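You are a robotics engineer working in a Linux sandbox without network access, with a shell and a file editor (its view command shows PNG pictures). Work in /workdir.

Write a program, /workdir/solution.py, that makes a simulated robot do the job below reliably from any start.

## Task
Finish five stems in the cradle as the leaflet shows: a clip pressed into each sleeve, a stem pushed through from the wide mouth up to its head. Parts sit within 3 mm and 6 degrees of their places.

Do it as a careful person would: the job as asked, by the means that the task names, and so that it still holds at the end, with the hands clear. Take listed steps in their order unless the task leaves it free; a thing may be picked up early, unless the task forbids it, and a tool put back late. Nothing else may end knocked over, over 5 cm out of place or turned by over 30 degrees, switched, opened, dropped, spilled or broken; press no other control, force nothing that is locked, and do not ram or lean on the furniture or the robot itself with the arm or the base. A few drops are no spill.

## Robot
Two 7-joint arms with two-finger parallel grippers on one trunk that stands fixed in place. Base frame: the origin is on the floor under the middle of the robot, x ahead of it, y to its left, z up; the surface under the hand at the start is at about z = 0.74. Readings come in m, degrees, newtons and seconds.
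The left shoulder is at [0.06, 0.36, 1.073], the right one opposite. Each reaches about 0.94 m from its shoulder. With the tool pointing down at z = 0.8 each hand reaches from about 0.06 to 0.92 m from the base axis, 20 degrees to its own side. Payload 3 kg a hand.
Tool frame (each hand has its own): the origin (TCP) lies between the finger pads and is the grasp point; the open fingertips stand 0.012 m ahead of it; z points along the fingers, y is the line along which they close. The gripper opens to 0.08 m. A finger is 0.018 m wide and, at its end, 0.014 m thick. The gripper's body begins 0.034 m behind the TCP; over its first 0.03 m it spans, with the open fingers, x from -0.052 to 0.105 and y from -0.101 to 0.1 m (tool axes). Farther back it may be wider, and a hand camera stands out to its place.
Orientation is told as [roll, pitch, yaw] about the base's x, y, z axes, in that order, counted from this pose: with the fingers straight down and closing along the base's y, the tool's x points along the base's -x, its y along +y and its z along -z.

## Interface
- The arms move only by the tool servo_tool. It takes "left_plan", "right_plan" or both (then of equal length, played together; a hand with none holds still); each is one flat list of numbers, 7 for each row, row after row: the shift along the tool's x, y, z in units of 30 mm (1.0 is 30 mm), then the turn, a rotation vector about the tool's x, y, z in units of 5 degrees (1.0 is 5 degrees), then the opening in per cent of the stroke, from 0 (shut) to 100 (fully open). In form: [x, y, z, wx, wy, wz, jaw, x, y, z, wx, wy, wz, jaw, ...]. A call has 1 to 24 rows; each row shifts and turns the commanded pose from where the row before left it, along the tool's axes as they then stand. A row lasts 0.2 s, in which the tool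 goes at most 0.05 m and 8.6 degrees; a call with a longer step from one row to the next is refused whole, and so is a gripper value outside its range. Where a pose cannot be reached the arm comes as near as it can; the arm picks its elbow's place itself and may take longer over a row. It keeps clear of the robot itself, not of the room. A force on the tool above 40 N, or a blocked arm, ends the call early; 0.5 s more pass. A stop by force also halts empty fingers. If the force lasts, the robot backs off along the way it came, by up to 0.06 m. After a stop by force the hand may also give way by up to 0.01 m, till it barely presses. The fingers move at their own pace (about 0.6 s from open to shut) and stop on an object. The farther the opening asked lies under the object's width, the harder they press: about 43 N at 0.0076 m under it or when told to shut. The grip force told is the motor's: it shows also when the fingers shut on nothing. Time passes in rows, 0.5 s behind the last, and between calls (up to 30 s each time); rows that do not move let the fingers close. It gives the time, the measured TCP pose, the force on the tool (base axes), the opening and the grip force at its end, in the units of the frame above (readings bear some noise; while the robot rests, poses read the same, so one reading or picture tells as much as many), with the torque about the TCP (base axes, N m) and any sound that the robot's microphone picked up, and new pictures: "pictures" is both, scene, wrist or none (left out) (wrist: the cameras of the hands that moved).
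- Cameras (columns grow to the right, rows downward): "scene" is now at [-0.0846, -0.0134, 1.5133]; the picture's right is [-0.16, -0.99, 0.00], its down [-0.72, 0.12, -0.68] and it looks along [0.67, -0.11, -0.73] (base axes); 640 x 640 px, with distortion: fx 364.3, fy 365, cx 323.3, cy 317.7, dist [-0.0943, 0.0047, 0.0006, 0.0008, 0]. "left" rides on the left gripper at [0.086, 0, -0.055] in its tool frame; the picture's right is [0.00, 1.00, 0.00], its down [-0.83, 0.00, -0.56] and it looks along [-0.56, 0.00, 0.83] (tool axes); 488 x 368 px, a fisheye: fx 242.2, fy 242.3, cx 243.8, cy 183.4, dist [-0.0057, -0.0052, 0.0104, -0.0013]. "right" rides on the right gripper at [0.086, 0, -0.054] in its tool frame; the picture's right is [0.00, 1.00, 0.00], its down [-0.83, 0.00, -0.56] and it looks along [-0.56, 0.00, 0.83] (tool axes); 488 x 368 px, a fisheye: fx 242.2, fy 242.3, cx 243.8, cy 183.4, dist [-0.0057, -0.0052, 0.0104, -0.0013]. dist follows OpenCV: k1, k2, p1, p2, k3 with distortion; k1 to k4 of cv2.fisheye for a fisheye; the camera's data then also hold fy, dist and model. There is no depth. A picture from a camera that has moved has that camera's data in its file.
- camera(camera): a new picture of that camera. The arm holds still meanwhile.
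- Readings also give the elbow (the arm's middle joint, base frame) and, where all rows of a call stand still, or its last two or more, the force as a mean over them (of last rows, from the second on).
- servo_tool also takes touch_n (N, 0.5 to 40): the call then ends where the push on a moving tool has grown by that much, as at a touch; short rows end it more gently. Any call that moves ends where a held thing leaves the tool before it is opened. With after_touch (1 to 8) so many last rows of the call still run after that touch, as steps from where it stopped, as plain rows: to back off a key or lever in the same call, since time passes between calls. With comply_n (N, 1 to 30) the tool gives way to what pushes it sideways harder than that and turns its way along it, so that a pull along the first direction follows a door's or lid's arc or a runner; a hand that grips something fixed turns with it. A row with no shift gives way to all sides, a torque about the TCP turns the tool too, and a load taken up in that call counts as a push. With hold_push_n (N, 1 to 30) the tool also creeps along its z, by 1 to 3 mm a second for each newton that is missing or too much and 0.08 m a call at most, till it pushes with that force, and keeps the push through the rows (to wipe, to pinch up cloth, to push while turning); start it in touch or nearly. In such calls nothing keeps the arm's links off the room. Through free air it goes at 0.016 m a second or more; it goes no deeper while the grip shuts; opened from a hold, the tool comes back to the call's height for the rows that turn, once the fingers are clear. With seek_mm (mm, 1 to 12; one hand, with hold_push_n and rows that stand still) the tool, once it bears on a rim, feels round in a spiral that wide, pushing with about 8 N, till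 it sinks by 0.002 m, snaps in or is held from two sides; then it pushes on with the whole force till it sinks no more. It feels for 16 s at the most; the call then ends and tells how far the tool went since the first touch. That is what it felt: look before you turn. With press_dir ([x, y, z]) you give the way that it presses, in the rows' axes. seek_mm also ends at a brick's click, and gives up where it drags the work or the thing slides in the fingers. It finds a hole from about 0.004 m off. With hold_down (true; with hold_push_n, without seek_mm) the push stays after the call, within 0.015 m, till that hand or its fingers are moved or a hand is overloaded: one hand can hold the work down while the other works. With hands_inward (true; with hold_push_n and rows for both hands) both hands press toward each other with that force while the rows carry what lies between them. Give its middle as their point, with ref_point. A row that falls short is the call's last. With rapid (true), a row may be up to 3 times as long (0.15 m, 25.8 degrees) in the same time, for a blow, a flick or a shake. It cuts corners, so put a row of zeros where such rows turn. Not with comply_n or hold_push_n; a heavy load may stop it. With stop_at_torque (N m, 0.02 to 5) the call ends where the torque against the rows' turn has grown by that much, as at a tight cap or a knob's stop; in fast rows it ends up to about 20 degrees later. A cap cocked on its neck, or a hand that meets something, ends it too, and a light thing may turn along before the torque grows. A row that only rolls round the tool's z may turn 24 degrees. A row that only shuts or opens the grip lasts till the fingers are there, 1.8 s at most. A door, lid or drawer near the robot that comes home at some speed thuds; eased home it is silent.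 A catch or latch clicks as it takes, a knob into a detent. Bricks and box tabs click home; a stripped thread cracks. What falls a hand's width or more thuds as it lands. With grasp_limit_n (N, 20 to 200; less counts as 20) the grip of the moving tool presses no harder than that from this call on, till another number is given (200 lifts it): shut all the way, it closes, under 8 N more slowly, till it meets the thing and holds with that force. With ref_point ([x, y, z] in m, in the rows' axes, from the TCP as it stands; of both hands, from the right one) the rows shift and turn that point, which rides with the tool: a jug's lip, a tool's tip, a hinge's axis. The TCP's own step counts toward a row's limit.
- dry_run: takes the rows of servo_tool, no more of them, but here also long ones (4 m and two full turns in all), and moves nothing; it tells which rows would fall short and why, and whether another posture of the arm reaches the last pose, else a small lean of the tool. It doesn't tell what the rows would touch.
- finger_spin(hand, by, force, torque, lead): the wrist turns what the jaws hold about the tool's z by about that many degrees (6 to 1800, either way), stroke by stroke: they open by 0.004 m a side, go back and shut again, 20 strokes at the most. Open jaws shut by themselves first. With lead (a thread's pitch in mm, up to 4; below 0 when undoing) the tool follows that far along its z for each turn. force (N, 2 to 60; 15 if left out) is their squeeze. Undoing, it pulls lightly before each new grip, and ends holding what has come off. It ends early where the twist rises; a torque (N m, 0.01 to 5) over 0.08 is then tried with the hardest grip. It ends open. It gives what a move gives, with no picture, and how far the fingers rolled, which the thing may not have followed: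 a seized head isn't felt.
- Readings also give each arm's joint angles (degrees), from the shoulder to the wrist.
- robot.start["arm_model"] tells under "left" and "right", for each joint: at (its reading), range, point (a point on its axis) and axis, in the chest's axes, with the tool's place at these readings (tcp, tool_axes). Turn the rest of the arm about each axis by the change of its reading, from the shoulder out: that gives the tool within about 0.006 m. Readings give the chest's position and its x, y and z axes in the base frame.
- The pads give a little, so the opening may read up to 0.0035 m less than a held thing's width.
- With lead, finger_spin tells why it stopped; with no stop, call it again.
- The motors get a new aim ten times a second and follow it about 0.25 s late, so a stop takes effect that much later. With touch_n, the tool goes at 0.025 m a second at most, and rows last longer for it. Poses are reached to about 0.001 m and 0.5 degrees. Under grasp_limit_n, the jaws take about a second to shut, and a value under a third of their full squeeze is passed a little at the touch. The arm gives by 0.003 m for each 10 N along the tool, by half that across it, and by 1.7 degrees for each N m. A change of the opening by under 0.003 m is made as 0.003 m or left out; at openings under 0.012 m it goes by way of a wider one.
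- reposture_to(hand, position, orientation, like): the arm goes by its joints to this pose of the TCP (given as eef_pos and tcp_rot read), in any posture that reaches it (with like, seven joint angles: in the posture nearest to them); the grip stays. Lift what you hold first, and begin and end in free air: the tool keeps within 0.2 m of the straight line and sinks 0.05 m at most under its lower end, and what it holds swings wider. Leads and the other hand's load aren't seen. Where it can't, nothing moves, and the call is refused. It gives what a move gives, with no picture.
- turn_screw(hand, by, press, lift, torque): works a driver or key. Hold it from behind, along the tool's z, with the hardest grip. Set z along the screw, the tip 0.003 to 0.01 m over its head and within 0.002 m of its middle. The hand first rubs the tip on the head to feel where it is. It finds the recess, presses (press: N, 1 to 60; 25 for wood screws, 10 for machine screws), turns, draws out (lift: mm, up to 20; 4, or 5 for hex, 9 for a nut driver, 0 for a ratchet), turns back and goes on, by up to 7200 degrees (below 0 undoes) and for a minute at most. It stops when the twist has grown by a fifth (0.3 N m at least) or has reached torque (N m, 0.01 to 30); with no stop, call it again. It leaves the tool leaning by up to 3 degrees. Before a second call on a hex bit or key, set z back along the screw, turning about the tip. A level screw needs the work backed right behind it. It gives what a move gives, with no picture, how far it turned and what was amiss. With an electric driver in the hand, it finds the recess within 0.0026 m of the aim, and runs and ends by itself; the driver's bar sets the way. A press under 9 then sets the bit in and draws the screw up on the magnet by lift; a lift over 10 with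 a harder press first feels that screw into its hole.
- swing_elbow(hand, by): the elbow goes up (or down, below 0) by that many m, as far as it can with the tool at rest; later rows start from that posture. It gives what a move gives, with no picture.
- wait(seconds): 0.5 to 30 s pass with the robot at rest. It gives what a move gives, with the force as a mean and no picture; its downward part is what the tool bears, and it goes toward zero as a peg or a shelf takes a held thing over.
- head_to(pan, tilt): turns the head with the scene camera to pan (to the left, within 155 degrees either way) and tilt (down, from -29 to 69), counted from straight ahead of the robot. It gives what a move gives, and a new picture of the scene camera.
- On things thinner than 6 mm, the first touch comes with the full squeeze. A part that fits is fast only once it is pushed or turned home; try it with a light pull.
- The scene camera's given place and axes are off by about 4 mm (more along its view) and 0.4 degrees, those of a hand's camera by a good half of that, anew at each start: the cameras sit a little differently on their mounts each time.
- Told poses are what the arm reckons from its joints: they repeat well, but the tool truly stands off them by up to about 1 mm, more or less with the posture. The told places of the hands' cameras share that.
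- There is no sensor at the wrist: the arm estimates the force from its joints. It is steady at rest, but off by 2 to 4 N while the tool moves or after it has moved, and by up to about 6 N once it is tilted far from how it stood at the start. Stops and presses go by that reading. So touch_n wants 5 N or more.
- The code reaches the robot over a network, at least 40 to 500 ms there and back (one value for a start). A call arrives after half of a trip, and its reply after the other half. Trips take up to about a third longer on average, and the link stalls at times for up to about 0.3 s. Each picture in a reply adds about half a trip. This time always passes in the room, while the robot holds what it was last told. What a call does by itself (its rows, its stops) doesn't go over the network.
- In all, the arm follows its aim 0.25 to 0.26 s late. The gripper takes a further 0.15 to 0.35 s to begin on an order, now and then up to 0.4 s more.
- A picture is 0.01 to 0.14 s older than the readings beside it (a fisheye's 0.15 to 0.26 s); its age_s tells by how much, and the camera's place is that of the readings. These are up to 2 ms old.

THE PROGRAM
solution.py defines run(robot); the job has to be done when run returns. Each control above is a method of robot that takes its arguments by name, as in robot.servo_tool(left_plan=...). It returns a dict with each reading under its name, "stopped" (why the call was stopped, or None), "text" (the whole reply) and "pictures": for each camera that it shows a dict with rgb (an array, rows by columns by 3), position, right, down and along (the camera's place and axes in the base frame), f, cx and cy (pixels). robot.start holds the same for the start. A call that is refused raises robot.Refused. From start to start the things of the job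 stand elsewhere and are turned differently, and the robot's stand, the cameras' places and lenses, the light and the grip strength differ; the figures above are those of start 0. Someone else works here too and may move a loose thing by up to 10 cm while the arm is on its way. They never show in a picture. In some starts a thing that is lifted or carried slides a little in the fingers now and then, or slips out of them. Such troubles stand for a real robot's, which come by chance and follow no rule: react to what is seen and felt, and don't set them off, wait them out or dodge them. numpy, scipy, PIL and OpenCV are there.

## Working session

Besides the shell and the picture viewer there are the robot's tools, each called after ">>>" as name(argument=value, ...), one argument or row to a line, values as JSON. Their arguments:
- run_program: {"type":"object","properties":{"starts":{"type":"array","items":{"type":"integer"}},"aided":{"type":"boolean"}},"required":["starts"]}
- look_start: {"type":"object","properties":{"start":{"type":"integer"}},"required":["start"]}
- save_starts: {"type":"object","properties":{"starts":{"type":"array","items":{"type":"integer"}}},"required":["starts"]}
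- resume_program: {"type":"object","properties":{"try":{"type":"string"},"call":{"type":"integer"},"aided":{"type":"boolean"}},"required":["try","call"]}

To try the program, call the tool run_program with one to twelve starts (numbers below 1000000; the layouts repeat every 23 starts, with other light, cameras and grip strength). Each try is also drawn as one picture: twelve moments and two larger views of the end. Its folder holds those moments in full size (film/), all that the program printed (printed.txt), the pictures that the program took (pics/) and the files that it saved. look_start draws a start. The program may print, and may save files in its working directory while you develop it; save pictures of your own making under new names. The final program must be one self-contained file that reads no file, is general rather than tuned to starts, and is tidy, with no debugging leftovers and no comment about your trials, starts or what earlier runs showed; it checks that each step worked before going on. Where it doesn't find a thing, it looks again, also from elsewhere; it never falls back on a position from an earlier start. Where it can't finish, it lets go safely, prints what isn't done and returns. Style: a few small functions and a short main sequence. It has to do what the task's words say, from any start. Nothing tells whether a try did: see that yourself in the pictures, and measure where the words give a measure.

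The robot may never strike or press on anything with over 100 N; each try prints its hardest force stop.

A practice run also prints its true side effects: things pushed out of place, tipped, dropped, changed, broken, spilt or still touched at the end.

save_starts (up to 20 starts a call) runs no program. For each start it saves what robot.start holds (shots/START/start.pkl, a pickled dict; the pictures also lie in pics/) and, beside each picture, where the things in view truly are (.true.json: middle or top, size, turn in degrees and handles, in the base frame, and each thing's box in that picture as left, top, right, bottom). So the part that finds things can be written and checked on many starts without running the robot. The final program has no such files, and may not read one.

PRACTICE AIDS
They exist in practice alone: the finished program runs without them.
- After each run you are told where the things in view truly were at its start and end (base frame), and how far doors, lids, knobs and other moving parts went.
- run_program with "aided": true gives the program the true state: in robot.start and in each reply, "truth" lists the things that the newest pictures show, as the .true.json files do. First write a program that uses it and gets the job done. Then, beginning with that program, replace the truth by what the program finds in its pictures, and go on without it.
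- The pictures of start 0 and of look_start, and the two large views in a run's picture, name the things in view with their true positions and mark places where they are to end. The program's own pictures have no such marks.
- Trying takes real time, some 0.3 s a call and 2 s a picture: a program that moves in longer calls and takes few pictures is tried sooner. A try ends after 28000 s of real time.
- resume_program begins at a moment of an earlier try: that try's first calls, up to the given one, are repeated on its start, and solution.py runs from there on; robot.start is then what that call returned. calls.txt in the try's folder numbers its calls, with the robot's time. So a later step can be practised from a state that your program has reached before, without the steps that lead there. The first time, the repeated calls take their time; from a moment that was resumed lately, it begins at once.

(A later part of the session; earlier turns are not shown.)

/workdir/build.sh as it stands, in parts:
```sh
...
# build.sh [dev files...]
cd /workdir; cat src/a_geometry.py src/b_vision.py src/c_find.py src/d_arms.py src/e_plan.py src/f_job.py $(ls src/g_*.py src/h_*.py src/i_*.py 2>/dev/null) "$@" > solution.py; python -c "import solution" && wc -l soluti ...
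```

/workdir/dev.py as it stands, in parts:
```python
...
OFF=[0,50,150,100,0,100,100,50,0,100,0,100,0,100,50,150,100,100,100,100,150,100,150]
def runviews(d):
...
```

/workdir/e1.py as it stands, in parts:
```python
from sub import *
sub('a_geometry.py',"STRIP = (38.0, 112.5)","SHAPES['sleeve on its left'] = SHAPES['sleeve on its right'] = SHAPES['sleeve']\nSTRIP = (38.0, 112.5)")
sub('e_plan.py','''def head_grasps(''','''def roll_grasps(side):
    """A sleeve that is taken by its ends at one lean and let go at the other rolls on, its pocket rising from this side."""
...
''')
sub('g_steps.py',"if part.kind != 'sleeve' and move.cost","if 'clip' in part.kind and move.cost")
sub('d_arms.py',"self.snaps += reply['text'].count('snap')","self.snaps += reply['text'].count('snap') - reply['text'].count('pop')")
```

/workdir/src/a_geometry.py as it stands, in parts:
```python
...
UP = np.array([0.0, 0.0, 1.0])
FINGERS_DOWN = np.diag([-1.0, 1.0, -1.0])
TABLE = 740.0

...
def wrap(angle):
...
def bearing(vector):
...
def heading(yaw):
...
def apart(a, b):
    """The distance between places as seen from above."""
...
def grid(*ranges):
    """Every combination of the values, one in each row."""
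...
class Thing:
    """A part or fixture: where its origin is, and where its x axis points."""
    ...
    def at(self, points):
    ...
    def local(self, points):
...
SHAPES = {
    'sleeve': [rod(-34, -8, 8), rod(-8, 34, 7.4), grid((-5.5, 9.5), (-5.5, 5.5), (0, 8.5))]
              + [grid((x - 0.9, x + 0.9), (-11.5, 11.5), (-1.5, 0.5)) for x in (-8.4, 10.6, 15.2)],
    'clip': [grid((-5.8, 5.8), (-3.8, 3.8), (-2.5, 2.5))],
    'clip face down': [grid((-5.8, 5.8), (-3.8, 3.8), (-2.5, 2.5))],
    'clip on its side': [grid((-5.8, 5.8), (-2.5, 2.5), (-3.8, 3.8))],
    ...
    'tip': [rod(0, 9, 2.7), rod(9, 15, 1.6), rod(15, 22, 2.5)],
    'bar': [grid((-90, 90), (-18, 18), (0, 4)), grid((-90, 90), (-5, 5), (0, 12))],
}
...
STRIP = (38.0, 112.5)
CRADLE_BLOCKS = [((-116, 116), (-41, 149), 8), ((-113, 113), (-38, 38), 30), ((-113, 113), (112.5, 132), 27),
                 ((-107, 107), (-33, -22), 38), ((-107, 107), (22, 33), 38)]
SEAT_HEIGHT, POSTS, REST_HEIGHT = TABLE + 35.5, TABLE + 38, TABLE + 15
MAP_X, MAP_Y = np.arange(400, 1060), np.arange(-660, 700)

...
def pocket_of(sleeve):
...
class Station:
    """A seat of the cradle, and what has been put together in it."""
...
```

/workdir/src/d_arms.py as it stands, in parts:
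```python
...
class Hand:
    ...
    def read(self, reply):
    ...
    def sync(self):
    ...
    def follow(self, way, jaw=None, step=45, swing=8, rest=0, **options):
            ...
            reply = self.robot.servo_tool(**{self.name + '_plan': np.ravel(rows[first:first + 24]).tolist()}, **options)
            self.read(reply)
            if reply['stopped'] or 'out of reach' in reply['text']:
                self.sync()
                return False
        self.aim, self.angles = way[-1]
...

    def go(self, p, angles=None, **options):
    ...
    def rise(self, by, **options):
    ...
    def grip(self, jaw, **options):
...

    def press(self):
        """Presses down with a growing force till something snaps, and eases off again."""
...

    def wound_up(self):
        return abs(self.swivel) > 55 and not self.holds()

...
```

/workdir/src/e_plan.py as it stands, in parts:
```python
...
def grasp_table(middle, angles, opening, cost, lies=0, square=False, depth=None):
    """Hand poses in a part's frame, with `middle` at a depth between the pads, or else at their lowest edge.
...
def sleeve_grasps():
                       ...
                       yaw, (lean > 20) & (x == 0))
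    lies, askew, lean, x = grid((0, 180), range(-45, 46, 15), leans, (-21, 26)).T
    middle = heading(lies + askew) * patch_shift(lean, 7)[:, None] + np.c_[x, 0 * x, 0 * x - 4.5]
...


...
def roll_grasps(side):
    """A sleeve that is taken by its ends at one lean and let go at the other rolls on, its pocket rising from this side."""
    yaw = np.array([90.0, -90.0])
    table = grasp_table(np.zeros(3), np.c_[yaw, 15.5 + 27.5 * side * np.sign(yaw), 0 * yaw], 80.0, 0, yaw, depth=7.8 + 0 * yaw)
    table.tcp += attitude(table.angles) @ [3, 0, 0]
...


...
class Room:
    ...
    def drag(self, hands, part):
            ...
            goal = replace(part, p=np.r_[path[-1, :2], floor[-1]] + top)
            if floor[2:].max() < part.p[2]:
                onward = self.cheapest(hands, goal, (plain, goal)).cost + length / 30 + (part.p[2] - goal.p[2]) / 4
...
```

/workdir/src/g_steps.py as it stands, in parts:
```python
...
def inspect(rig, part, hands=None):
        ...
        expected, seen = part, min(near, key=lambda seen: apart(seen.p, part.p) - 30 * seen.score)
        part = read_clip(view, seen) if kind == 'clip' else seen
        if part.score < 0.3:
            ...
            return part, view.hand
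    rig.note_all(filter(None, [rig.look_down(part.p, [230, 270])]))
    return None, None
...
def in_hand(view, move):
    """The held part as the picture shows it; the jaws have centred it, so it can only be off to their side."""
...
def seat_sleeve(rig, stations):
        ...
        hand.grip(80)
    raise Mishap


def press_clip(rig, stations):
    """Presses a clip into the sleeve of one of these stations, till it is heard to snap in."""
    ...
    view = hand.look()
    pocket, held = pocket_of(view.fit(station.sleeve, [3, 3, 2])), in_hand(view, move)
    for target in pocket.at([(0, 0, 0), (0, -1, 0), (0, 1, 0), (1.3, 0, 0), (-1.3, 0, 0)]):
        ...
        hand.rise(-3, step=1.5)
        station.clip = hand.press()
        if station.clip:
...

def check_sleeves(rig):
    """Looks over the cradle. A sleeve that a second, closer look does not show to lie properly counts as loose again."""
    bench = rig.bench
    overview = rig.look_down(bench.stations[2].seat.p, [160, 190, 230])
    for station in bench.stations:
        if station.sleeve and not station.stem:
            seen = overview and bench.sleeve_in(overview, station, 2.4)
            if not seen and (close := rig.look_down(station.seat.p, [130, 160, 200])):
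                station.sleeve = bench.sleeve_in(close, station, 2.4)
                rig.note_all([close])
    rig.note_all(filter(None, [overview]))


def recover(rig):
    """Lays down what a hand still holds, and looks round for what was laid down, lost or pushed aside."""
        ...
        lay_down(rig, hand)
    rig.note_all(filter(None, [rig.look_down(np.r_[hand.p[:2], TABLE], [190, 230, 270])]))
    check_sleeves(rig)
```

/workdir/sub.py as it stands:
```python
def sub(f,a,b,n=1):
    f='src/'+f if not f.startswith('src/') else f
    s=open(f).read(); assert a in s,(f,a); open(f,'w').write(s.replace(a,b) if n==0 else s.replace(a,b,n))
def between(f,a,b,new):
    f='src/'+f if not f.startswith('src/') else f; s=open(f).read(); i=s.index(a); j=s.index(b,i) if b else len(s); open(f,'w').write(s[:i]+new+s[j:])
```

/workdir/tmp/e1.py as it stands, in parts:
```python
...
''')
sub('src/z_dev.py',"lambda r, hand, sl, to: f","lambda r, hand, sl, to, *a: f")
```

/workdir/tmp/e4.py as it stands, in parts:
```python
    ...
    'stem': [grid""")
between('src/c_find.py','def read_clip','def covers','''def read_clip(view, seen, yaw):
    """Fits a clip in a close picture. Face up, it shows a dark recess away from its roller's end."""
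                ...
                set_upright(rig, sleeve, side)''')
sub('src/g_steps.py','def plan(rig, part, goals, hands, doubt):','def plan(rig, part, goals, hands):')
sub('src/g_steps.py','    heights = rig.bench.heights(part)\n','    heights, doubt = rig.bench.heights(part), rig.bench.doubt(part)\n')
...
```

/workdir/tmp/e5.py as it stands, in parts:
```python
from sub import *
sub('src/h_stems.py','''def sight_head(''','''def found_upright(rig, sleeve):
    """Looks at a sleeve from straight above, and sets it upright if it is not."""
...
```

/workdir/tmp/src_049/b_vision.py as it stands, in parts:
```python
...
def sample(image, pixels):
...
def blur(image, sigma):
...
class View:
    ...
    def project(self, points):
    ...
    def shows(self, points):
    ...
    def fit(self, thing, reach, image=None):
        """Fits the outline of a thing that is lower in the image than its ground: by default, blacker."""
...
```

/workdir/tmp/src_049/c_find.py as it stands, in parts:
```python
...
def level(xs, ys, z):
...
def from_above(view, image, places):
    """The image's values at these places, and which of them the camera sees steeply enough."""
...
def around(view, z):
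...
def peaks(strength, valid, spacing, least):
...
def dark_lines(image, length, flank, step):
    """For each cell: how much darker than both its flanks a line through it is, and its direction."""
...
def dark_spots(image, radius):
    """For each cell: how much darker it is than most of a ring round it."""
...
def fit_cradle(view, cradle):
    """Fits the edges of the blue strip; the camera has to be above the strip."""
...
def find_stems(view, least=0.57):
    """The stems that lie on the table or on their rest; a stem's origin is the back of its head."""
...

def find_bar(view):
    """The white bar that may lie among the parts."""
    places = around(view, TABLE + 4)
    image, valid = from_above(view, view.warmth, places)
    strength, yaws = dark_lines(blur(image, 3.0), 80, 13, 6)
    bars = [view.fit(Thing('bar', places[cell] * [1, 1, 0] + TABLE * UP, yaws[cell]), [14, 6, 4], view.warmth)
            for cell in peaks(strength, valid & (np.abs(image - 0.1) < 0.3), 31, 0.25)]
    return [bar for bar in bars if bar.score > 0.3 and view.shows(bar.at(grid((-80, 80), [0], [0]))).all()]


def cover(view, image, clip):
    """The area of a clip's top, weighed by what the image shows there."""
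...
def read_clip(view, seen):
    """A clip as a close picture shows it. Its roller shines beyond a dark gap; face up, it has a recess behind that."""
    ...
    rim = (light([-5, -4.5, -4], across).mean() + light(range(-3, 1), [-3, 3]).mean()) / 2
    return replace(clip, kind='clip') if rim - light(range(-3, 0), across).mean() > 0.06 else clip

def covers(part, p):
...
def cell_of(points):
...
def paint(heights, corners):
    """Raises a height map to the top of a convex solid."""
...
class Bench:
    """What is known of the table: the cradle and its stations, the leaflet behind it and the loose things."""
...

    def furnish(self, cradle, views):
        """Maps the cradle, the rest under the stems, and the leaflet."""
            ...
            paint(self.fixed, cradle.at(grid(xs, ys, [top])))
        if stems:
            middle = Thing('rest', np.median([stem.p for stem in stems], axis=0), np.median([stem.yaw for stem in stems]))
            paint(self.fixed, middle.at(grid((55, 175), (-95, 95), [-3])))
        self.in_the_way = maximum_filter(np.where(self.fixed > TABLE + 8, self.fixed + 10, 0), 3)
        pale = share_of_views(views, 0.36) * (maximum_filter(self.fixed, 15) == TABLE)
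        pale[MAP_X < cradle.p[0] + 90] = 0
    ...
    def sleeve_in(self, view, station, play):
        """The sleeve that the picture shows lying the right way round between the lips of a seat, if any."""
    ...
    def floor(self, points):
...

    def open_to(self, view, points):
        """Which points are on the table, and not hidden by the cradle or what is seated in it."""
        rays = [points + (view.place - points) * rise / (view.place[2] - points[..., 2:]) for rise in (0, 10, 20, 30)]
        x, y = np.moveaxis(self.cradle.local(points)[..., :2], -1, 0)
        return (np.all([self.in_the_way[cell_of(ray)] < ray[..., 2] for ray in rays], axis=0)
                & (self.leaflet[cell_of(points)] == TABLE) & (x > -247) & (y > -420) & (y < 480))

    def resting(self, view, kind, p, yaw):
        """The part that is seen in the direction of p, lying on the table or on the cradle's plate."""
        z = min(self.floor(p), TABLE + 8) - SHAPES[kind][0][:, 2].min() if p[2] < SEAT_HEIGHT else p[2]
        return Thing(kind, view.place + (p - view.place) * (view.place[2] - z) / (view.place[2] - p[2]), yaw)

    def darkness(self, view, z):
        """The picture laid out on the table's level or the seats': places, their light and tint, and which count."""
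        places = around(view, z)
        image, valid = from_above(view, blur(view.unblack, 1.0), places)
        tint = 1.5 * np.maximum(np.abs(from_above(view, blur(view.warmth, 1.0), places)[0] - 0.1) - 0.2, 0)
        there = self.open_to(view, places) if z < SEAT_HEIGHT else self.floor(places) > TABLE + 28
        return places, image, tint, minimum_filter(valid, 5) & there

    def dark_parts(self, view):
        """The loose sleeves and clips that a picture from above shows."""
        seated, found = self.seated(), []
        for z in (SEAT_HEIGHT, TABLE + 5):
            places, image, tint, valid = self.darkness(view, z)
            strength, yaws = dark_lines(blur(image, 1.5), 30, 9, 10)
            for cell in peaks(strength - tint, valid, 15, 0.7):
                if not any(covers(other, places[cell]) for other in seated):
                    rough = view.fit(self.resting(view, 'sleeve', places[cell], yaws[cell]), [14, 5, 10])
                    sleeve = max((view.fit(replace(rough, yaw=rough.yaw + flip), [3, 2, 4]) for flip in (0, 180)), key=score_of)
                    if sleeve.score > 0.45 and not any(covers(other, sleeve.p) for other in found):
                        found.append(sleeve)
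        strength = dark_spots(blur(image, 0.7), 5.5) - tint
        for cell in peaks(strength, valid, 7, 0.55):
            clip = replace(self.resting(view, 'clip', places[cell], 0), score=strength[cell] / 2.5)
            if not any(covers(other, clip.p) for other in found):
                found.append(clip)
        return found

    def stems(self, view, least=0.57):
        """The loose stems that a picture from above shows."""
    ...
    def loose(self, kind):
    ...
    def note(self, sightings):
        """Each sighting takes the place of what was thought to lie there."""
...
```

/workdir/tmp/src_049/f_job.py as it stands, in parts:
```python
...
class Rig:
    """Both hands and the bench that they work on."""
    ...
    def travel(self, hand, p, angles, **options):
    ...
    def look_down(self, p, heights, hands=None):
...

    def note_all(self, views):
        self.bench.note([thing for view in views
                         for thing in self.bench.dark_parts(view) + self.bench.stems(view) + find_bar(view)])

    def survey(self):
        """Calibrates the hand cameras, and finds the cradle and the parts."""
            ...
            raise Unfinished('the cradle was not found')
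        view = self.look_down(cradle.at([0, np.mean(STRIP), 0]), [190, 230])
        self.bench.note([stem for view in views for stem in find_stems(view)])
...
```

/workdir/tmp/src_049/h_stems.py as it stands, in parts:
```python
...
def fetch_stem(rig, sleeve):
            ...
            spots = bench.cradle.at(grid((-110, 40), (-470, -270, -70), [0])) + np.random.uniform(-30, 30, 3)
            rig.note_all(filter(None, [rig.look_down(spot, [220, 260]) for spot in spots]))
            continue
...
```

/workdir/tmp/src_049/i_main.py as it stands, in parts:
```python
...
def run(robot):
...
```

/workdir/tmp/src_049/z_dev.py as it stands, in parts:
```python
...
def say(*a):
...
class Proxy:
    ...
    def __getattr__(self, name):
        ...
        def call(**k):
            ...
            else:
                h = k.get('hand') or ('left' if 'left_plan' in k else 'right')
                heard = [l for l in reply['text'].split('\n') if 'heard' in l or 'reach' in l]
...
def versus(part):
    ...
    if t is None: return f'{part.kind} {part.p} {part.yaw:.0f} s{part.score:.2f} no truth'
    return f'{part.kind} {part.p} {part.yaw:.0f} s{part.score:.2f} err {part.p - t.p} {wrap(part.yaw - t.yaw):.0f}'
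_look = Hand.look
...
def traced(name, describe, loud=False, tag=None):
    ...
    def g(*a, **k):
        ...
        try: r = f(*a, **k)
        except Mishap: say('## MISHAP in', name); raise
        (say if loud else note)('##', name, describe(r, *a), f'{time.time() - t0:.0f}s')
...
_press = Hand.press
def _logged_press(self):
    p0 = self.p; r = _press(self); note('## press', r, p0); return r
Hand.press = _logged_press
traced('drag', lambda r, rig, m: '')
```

```bash
cd /workdir; cat > e2.py <<'E'
from sub import *
between('a_geometry.py',"CRADLE_BLOCKS =","MAP_X, MAP_Y","""CRADLE_BLOCKS = [((-116, 116), (-41, 149), 8), ((-113, 113), (-38, 38), 23), ((-113, 113), (112.5, 132), 27)]
SEAT_BLOCKS = [((-38, 38), (-7.5, 7.5), -5.5), ((-33, -22), (-13.5, 13.5), 2.5), ((22, 33), (-13.5, 13.5), 2.5)]
REST_HEIGHT, BLOCK, SEAT_HEIGHT, POSTS = TABLE + np.array([15, 23, 35.5, 38])
""")
sub('a_geometry.py',"grid((-90, 90), (-18, 18), (0, 4))","grid((-90, 90), (-18, 18), (0, 5))")
sub('c_find.py',"def find_bar(view):",'''def read_sleeve(view, sleeve):
    """A sleeve as a picture from straight above shows it: upright, its pocket is a dark hole; else it bulges at one side."""
    def light(xs, ys, image=view.light, z=7):
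        return sample(image, view.project(sleeve.at(level(np.array(xs), np.array(ys), z)))).mean(axis=0)

    across, edge = np.arange(-3.5, 3.6), np.arange(5, 13.1, 0.5)
    hole = light([-7, -6, -5, 12, 13, 14], across) - light(range(-2, 7), across)
    if min(hole[:4].mean(), hole[4:].mean()) > 0.03:
        return sleeve
    own, bulges = np.median(light(range(-20, 26), across, view.unblack)), []
    for side in (1, -1):
        rows = [light(xs, side * edge, view.unblack, 5) for xs in (range(-2, 7), np.r_[-17:-11, 18:24])]
        pocket, barrel = [np.clip((row[-3:].mean() - row) / max(row[-3:].mean() - own, 0.2), -0.2, 1.3).sum() for row in rows]
        bulges.append(pocket - barrel)
    return replace(sleeve, kind='sleeve on its ' + ('left', 'right')[np.argmax(bulges)])


def find_bar(view):''')
between('c_find.py',"def find_bar(view):","def cover(",'''def find_bar(view):
    """The white bar that may lie before the cradle, in a list."""
    places = around(view, TABLE + 4)
    image, valid = from_above(view, view.warmth, places)
    strength, yaws = dark_lines(blur(image, 3.0), 80, 13, 6)
    bars = [view.fit(Thing('bar', places[cell] * [1, 1, 0] + TABLE * UP, yaws[cell]), [24, 6, 4], view.warmth)
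            for cell in peaks(strength, valid & (np.abs(image - 0.1) < 0.3), 31, 0.25)]
    return sorted([bar for bar in bars if bar.score > 0.3], key=score_of)[-1:]


''')
sub('c_find.py',"mean() > 0.06 else clip","mean() > 0.11 else clip")
between('c_find.py',"    def furnish(self","        if stems:",'''    def furnish(self, cradle, bars, views):
        """Maps the cradle, the bar, the rest under the stems, and the leaflet."""
        self.cradle, stems = cradle, self.loose('stem')
        self.stations = [Station(Thing('sleeve', cradle.at([x, 0, SEAT_HEIGHT - TABLE]), cradle.yaw + 90)) for x in (90, 45, 0, -45, -90)]
        for thing, blocks in [(cradle, CRADLE_BLOCKS)] + [(station.seat, SEAT_BLOCKS) for station in self.stations]:
            for xs, ys, top in blocks:
                paint(self.fixed, thing.at(grid(xs, ys, [top])))
        for bar, solid in itertools.product(bars, SHAPES['bar']):
            paint(self.fixed, bar.at(solid))
''')
sub('c_find.py',"np.where(self.fixed > TABLE + 8, self.fixed + 10, 0), 3)","np.where(self.fixed > TABLE + 12, self.fixed + 17 * (self.fixed < POSTS), 0), 3)")
sub('e_plan.py',"15.5 + 27.5 * side * np.sign(yaw), 0 * yaw], 80.0, 0, yaw, depth=7.8 + 0 * yaw)","middle + 22.5 * side * np.sign(yaw), 0 * yaw], 80.0, 0, yaw, depth=7.8 + 0 * yaw)")
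sub('e_plan.py',"    yaw = np.array([90.0, -90.0])\n    table = grasp_table(np.zeros(3)","    yaw, middle = grid((90, -90), (22.5, 12.5)).T\n    table = grasp_table(np.zeros(3)")
sub('e_plan.py',"leans, (-21, 26)).T","leans, (-23, 28)).T")
sub('e_plan.py',"if floor[2:].max() < part.p[2]:","if floor[2:].max() < part.p[2] and goal.p[0] > min(part.p[0], FRONT):")
sub('a_geometry.py',"TABLE = 740.0","TABLE, FRONT = 740.0, 565.0")
E
python e2.py; grep -n "in_the_way\|find_bar\|\.floor(" src/[a-i]_*.py
```

```text
src/c_find.py:163:def find_bar(view):
src/c_find.py:236:        self.in_the_way = self.fixed.copy()
src/c_find.py:250:        self.in_the_way = maximum_filter(np.where(self.fixed > TABLE + 12, self.fixed + 17 * (self.fixed < POSTS), 0), 3)
src/c_find.py:278:        return (np.all([self.in_the_way[cell_of(ray)] < ray[..., 2] for ray in rays], axis=0)
src/c_find.py:283:        z = min(self.floor(p), TABLE + 8) - SHAPES[kind][0][:, 2].min() if p[2] < SEAT_HEIGHT else p[2]
src/c_find.py:291:        there = self.open_to(view, places) if z < SEAT_HEIGHT else self.floor(places) > TABLE + 28
src/f_job.py:98:                         for thing in self.bench.dark_parts(view) + self.bench.stems(view) + find_bar(view)])
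```

```bash
cd /workdir; cat > e3.py <<'E'
from sub import *
between('c_find.py',"        self.in_the_way = maximum_filter(","        pale = share",'''        tall = np.where(self.fixed > TABLE + 12, self.fixed, 0)
        for station, solid in itertools.product(self.stations, SHAPES['sleeve']):
            paint(tall, station.seat.at(solid))
        self.in_the_way = maximum_filter(tall, 5)
''')
between('c_find.py',"    def open_to(self","    def stems(self",'''    def open_to(self, view, points):
        """Which points are on the table, and not hidden by the cradle or what is seated in it."""
        rays = [points + (view.place - points) * rise / (view.place[2] - points[..., 2:]) for rise in range(0, 40, 5)]
        x, y = np.moveaxis(self.cradle.local(points)[..., :2], -1, 0)
        return (np.all([self.in_the_way[cell_of(ray)] < ray[..., 2] for ray in rays], axis=0)
                & (self.leaflet[cell_of(points)] == TABLE) & (x > -247) & (y > -420) & (y < 480))

    def resting(self, view, kind, p, yaw):
        """The part that is seen in the direction of p, lying on whatever is there."""
        z = self.floor(p) - SHAPES[kind][0][:, 2].min() if p[2] < SEAT_HEIGHT else p[2]
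        return Thing(kind, view.place + (p - view.place) * (view.place[2] - z) / (view.place[2] - p[2]), yaw)

    def darkness(self, view, z):
        """The picture laid out on a level: places, their light and tint, and which of them count."""
        places = around(view, z)
        image, valid = from_above(view, blur(view.unblack, 1.0), places)
        tint = 1.5 * np.maximum(np.abs(from_above(view, blur(view.warmth, 1.0), places)[0] - 0.1) - 0.2, 0)
        valid = minimum_filter(valid, 5) & ((np.abs(self.cradle.local(places)[..., :2]) < [113, 38]).all(axis=-1) | (z < BLOCK))
        return places, image, tint, valid & (z == SEAT_HEIGHT or self.open_to(view, places))

    def sleeves(self, view):
        """The loose sleeves that a picture from above shows, on the cradle's block or below."""
        seated, found = self.seated(), []
        for z in (SEAT_HEIGHT, TABLE + 5):
            places, image, tint, valid = self.darkness(view, z)
            strength, yaws = dark_lines(blur(image, 1.5), 30, 9, 10)
            for cell in peaks(strength - tint, valid, 15, 0.7):
                if not any(covers(other, places[cell]) for other in seated):
                    rough = view.fit(self.resting(view, 'sleeve', places[cell], yaws[cell]), [14, 5, 10])
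                    sleeve = max((view.fit(replace(rough, yaw=rough.yaw + flip), [3, 2, 4]) for flip in (0, 180)), key=score_of)
                    if sleeve.score > 0.45 and not any(covers(other, sleeve.p) for other in found):
                        found.append(sleeve)
        return found

    def dark_parts(self, view):
        """The loose sleeves and clips that a picture from above shows."""
        found = self.sleeves(view)
        for z in (TABLE + 5, BLOCK + 2.5):
            places, image, tint, valid = self.darkness(view, z)
            if z > BLOCK and valid.any():
                image[~valid] = np.median(image[valid])
            strength = dark_spots(blur(image, 0.7), 5.5) - tint
            for cell in peaks(strength, valid, 7, 0.55):
                clip = replace(self.resting(view, 'clip', places[cell], 0), score=strength[cell] / 2.5)
                if not any(covers(other, clip.p) for other in found):
                    found.append(clip)
        return found

''')
between('f_job.py',"    def note_all(self","    def survey(",'''    def note_all(self, views):
        self.bench.note([part for view in views if view for part in self.bench.dark_parts(view) + self.bench.stems(view)])

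''')
between('f_job.py',"        view = self.look_down(cradle.at([0, np.mean","",'''        close, front = [self.look_down(cradle.at(p), [200, 230, 260]) for p in ([0, np.mean(STRIP), 0], [-165, 50, 0])]
        self.bench.note([stem for view in views for stem in find_stems(view)])
        self.bench.furnish(fit_cradle(close, cradle), find_bar(front), views)
        self.note_all(views + [close, front])
''')
s=open('src/g_steps.py').read()
s=s.replace("rig.note_all(filter(None, [rig.look_down(part.p, [230, 270])]))","rig.note_all([rig.look_down(part.p, [230, 270])])")
s=s.replace("rig.note_all(filter(None, [rig.look_down(np.r_[hand.p[:2], TABLE], [190, 230, 270])]))","rig.note_all([rig.look_down(np.r_[hand.p[:2], TABLE], [190, 230, 270])])")
open('src/g_steps.py','w').write(s)
sub('h_stems.py',"rig.note_all(filter(None, [rig.look_down(spot, [220, 260]) for spot in spots]))","rig.note_all([rig.look_down(spot, [220, 260]) for spot in spots])")
sub('g_steps.py',"part = read_clip(view, seen) if kind == 'clip' else seen","part = read_clip(view, seen) if kind == 'clip' else read_sleeve(view, seen)")
between('g_steps.py',"def check_sleeves(rig):","def recover(",'''def check_sleeves(rig):
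    """Looks at each seated sleeve. One that two looks do not show to lie properly counts as loose again."""
    for station in [station for station in rig.bench.stations if station.sleeve and not station.stem]:
        for heights in ([130, 160, 200], [160, 190, 230]):
            view = rig.look_down(station.seat.p, heights)
            seen = view and rig.bench.sleeve_in(view, station, 2.4)
            station.sleeve = seen if seen and (station.clip or read_sleeve(view, seen) is seen) else None
            if station.sleeve:
                break
        rig.note_all([view])


''')
between('g_steps.py',"        station.clip = hand.press()","    raise Mishap\n\n\ndef lay_down",'''        if hand.press(snaps):
            hand.grip(23)
        station.clip = hand.snaps > snaps
        if station.clip:
            return hand.rise(20, step=10)
        hand.grip(0)
        hand.rise(3)
''')
sub('g_steps.py',"pocket, held = pocket_of(view.fit(station.sleeve, [3, 3, 2])), in_hand(view, move)","pocket, held, snaps = pocket_of(view.fit(station.sleeve, [3, 3, 2])), in_hand(view, move), hand.snaps")
between('d_arms.py',"    def press(self):","    def wound_up",'''    def press(self, snaps):
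        """Presses down with a growing force till there are more snaps than this, and eases off without pulling."""
        start, down = self.p, 0.15 * heading(bearing(self.shoulder - self.p)) - UP
        for depth in (5, 3, 3, 3, 3):
            if self.snaps <= snaps:
                self.go(self.aim + depth * down + (start - self.p) * [0.6, 0.6, 0], step=1.7)
        self.go(self.p - 1.2 * UP, step=3, rest=1)
        return self.snaps > snaps

''')
sub('d_arms.py',"""            self.read(reply)
            if reply['stopped'] or""","""            self.read(reply)
            if 'left the tool' in reply['text']:
                self.read(self.robot.wait(seconds=1))
            if reply['stopped'] or""")
sub('z_dev.py',"""def _logged_press(self):
    p0 = self.p; r = _press(self)""","""def _logged_press(self, n):
    p0 = self.p; r = _press(self, n)""")
sub('z_dev.py',"h = k.get('hand') or ('left' if 'left_plan' in k else 'right')","h = k.get('hand') or ('left' if 'left_plan' in k else 'right')")
E
python e3.py; ./build.sh; . tmp/f.sh; f 049_start9 255 275 | cut -c1-130; grep -n "cmd\|aim" /dev/null
```

```text
1670 solution.py
[255] l 3 [716.9  95.2 786.1] [  -0.3   -0.1 -106.2] F [ 0.2  1.1 -0.2] gap 10.5    
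[255] ## take True gap 10.5 12s
[256] l 17 [581.1 231.5 815. ] [ 0.   0.3 -0.3] F [-0.1  0.5  0.9] gap 10.5    
[257] l 2 [582.3 230.3 815. ] [ 0.   0.4 -0.4] F [-0.3  0.1  1.5] gap 10.5    
[258] l 2 [581.9 229.9 761.5] [ 0.1 -0.1 -0.3] F [1.2 0.3 1.9] gap 10.5  {'touch_n': 6}  
[259] l 1 [581.9 229.9 753.1] [ 0.1 -0.1 -0.3] F [1.  1.9 2.4] gap 10.5  {'touch_n': 6}  
[260] l 1 [581.7 229.9 753.1] [ 0.1 -0.1 -0.3] F [1.  1.9 2.3] gap 23.5    
[261] l 2 [581.6 229.8 773.5] [ 0.1 -0.1 -0.4] F [1.1 0.2 0. ] gap 23.5    
[262] l 6 [661.5 254.  815.6] [ 0.1 10.2 14.9] F [ 0.6  1.1 -0.3] gap 79.9    
[263] l 2 [661.5 253.7 757.1] [ 0.  10.1 14.9] F [1.  1.5 2.5] gap 79.9  {'touch_n': 8}  
[264] l 2 [661.4 253.8 757.2] [ 0.  10.1 14.9] F [1.  1.6 2.4] gap 79.9    
[265] ## inspect clip [592.3 230.2 742.5] 94 s0.73 err [-0.7  0.2  0.5] 0 left 9s
[265] ## plan 0.1 left [90. 20.  0.] o19 -> GOAL [815.1  35.6 785.5] 90 0s
[266] l 24 [604.6 234.  817. ] [  -0.1   18.3 -145.3] F [1.4 0.9 0.8] gap 18.9    
[267] l 5 [593.7 230.5 816.9] [  -0.1   20.  -175.9] F [ 0.5 -0.2  2.1] gap 18.9    
[268] l 2 [594.9 230.7 817. ] [  -0.1   20.  -175.8] F [ 0.  -0.8  1.8] gap 18.9    
[269] l 2 [594.7 230.2 766.6] [  -0.1   20.  -175.8] F [-0.8 -0.4  2.3] gap 18.9  {'touch_n': 6}  
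[270] l 1 [595.1 230.3 757.6] [  -0.1   20.  -175.9] F [0.1 1.1 2.5] gap 18.9  {'touch_n': 6}  
[271] l 2 [594.7 230.4 756.1] [  -0.1   20.  -175.9] F [-0.9  1.7  2.4] gap 18.9    
[272] l 2 [595.1 230.5 757.3] [  -0.1   20.  -175.8] F [-1.5  0.9  0.5] gap 18.9    
[273] l 1 [595.1 230.5 757.2] [  -0.1   20.  -175.8] F [-1.5  0.9  0.6] gap 10.5  {'grasp_limit_n': 30}  
[274] l 3 [594.9 231.  781.9] [  -0.1   20.  -175.8] F [ 0.4 -1.3  1.2] gap 10.5    
[274] ## take True gap 10.5 21s
[275] l 11 [813.5  35.  816.4] [   0.    20.  -179.9] F [-0.3  1.1  1.1] gap 10.5    
```

```bash
cd /workdir; sed -i 's/self.go(self.p - 1.2 \* UP, step=3, rest=1)/self.go(self.p - 0.5 * UP, step=3, rest=1)/' src/d_arms.py; python - <<'E'
from sub import *
sub('g_steps.py',"        hand.grip(0)\n        hand.rise(3)","        hand.grip(0)\n        hand.rise(5)")
E
cat > t74.py <<'E'
from tv import *
from multiprocessing import Pool
import sys
def job(run):
    s=int(run.split('start')[1]); ls=runviews(run); c=Thing('cradle',np.array([770,-66.4+OFF[s%23],740.]),0)
    B=Bench(); B.furnish(c,[],[rv(l) for l in ls[:8]]); out=[]; n=0
    for l in ls[:70]:
        v=rv(l)
        if apart(v.place,c.p)>220 or v.gap<70: continue
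        n+=1
        ts=[np.array(t['centre'])*1000 for t in l['truth'] if t['name']=='bare sleeve']
        for st in B.stations: st.sleeve=st.seat if any(np.linalg.norm(t-st.seat.p)<5 for t in ts) else None
        for f in B.dark_parts(v):
            if f.kind=='clip' and f.p[2]>760: out.append(f"{l['call']} {c.local(f.p).round().astype(int)} {f.score:.2f}")
    return run,n,out
with Pool(2) as P:
    for r,n,o in P.map(job,sorted(glob.glob('runs/04[89]*'))): print(r[5:],n,len(o),o[:6])
ls=runviews('runs/049_start18'); c=Thing('cradle',np.array([770,33.6,740.]),0); B=Bench(); B.furnish(c,[],[rv(l) for l in ls[:8]])
for st in B.stations: st.sleeve=st.seat
print(B.dark_parts(rv(ls[-1])))
E
time python t74.py
```

```text
048_start1 30 17 ['11 [110 -35  26] 0.33', '11 [112   1  26] 0.28', '11 [112 -11  26] 0.25', '24 [112  34  26] 0.29', '96 [ 56 -16  26] 0.27', '96 [58  2 26] 0.24']
048_start15 34 14 ['11 [111 -34  26] 0.22', '241 [-76 -16  26] 0.25', '241 [-34 -14  26] 0.23', '241 [ 12 -14  26] 0.22', '244 [13  2 26] 0.25', '244 [-77   4  26] 0.24']
048_start3 32 12 ['14 [ 75 -36  26] 0.23', '14 [-13 -36  26] 0.23', '371 [-75 -16  26] 0.28', '371 [-73   6  26] 0.23', '494 [-34   2  26] 0.23', '506 [-28  20  26] 0.25']
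048_start5 26 5 ['14 [ 73 -36  26] 0.24', '14 [ 29 -36  26] 0.23', '506 [-76 -16  26] 0.25', '552 [-74 -16  26] 0.27', '552 [-32   2  26] 0.23']
049_start11 30 8 ['485 [-74 -16  26] 0.26', '485 [-32   2  26] 0.22', '489 [ 13 -36  26] 0.24', '489 [-77 -14  26] 0.23', '565 [-31   0  26] 0.24', '565 [-77   2  26] 0.23']
049_start12 24 13 ['154 [ 58 -15  26] 0.23', '248 [ 14 -16  26] 0.24', '273 [-31 -16  26] 0.28', '273 [-33   2  26] 0.25', '496 [-76 -17  26] 0.31', '496 [ 14 -17  26] 0.28']
049_start13 46 4 ['118 [ 12 -16  26] 0.23', '138 [-15 -17  26] 0.29', '138 [-17   1  26] 0.26', '138 [-17  19  26] 0.26']
049_start16 34 4 ['232 [-32 -37  26] 0.25', '567 [-30  20  26] 0.23', '567 [-76 -16  26] 0.23', '567 [-34 -14  26] 0.22']
049_start17 33 4 ['190 [-19 -29  26] 0.24', '459 [-77 -16  26] 0.28', '585 [-77 -16  26] 0.25', '600 [-77 -16  26] 0.22']
049_start18 24 1 ['854 [-32 -17  26] 0.22']
049_start8 36 5 ['30 [-113    1   26] 0.26', '400 [ 14 -17  26] 0.24', '400 [-76 -17  26] 0.24', '400 [-34 -17  26] 0.24', '400 [14  1 26] 0.23']
049_start9 36 1 ['485 [-75 -17  26] 0.30']
[Thing(kind='clip', p=array([700.1,  53.8, 765.5]), yaw=0, score=np.float32(0.29247952)), Thing(kind='clip', p=array([738.1,  35.8, 765.5]), yaw=0, score=np.float32(0.25372973))]
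real	1m3.800s
user	1m54.646s
sys	0m1.750s
```

```bash
cd /workdir; python - <<'E'
from sub import *
between('c_find.py',"        for station, solid in itertools.product(self.stations, SHAPES['sleeve']):","        pale = share",'''        for station, solid in itertools.product(self.stations, SHAPES['sleeve'] + [grid((-10, 18), (-12, 12), [1])]):
            paint(tall, station.seat.at(solid))
        self.in_the_way = maximum_filter(tall, 5)
''')
sub('c_find.py',"[..., :2]) < [113, 38]).all","[..., :2]) < [109, 35]).all")
E
python t74.py
```

```text
048_start1 30 8 ['96 [ 58 -16  26] 0.28', '156 [-32 -16  26] 0.25', '156 [ 12 -16  26] 0.24', '291 [-77 -17  26] 0.26', '296 [-31 -14  26] 0.22', '487 [-76 -15  26] 0.37']
048_start15 34 11 ['197 [-77 -17  26] 0.24', '241 [-76 -16  26] 0.25', '241 [-32 -14  26] 0.24', '241 [ 12 -14  26] 0.23', '244 [-77 -16  26] 0.25', '244 [ 13 -16  26] 0.23']
048_start3 32 10 ['74 [-18  27  26] 0.22', '371 [-77 -16  26] 0.33', '371 [-73   4  26] 0.26', '408 [-31 -15  26] 0.27', '494 [-76 -16  26] 0.22', '506 [-32 -14  26] 0.25']
048_start5 26 4 ['506 [-76 -16  26] 0.25', '541 [-31 -17  26] 0.22', '552 [-76 -16  26] 0.28', '659 [-77 -16  26] 0.22']
049_start11 30 5 ['209 [-77 -16  26] 0.26', '485 [-76 -16  26] 0.28', '489 [-77 -14  26] 0.24', '630 [-77 -15  26] 0.23', '634 [25 15 26] 0.24']
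049_start12 24 11 ['78 [ 64 -29  26] 0.24', '87 [ 64 -31  26] 0.23', '154 [ 56 -15  26] 0.24', '248 [ 14 -16  26] 0.26', '273 [-33 -16  26] 0.31', '496 [-32 -17  26] 0.33']
049_start13 46 7 ['94 [ 58 -16  26] 0.23', '118 [ 12 -16  26] 0.24', '138 [-15 -17  26] 0.27', '138 [-17  17  26] 0.25', '138 [-17   3  26] 0.24', '210 [ 17 -31  26] 0.24']
049_start16 34 2 ['567 [-34 -14  26] 0.23', '567 [-76 -16  26] 0.23']
049_start17 33 6 ['105 [ 57 -16  26] 0.22', '190 [-19 -27  26] 0.25', '459 [-77 -16  26] 0.28', '493 [-32 -15  26] 0.24', '585 [-77 -16  26] 0.25', '600 [-77 -16  26] 0.22']
049_start18 24 2 ['605 [-79 -17  26] 0.23', '854 [-32 -17  26] 0.23']
049_start8 36 4 ['167 [-31 -17  26] 0.22', '400 [-32 -17  26] 0.28', '400 [-76 -17  26] 0.27', '400 [ 14 -17  26] 0.26']
049_start9 36 3 ['110 [-17  29  26] 0.23', '110 [-17 -27  26] 0.22', '485 [-77 -17  26] 0.34']
[Thing(kind='clip', p=array([700.1,  53.8, 765.5]), yaw=0, score=np.float32(0.2984317))]
```

```bash
cd /workdir; cat > tmp/x_chaos.py <<'E'
CHAOS = dict(p=0.4, n=7, rng=np.random.default_rng())
_carry = Rig.carry
def _chaos_carry(self, hand, p, angles):
    rng = CHAOS['rng']
    if CHAOS['n'] > 0 and apart(hand.p, p) > 60 and rng.random() < CHAOS['p'] * (1.4 if hand.gap < 13 else 0.8):
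        CHAOS['n'] -= 1; orig = hand.rows; gap = hand.gap
        def rows(way, step, swing):
            r = orig(way, step, swing)[:24]; k = int(rng.integers(1, max(len(r) - 1, 2))); r = r[:k + 4]
            for x in r[k:]: x[6] = 100
            return r
        hand.rows = rows; self.travel(hand, p, angles); del hand.rows
        hand.jaw = 80; hand.sync(); note('## CHAOS drop', round(gap), hand.p); raise Mishap
    return _carry(self, hand, p, angles)
Rig.carry = _chaos_carry
_missing2 = missing
def missing(bench):
    return {k: v for k, v in _missing2(bench).items() if k != 'stem'}
def assemble_cap(): pass
E
python - <<'E'
from sub import *
sub('z_dev.py',"""    return f'{part.kind} {part.p} {part.yaw:.0f} s{part.score:.2f} err {part.p - t.p} {wrap(part.yaw - t.yaw):.0f}'""","""    return f'{part.kind} {part.p} {part.yaw:.0f} s{part.score:.2f} err {part.p - t.p} {wrap(part.yaw - t.yaw):.0f} t{t.score["tilt"]}'""")
sub('z_dev.py',"except Mishap: say('## MISHAP in', name); raise","except Mishap: note('## MISHAP in', name); raise")
sub('z_dev.py',"traced('drag', lambda r, rig, m: '')","""traced('drag', lambda r, rig, m: '')
_furnish = Bench.furnish
def _logged_furnish(self, cradle, bars, views):
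    note('## bar', [(b.p, round(b.yaw), round(b.score, 2)) for b in bars], tr('clip bar', cradle.p)); _furnish(self, cradle, bars, views)
Bench.furnish = _logged_furnish""")
E
./build.sh src/z_dev.py tmp/x_chaos.py
```

```text
1827 solution.py
```

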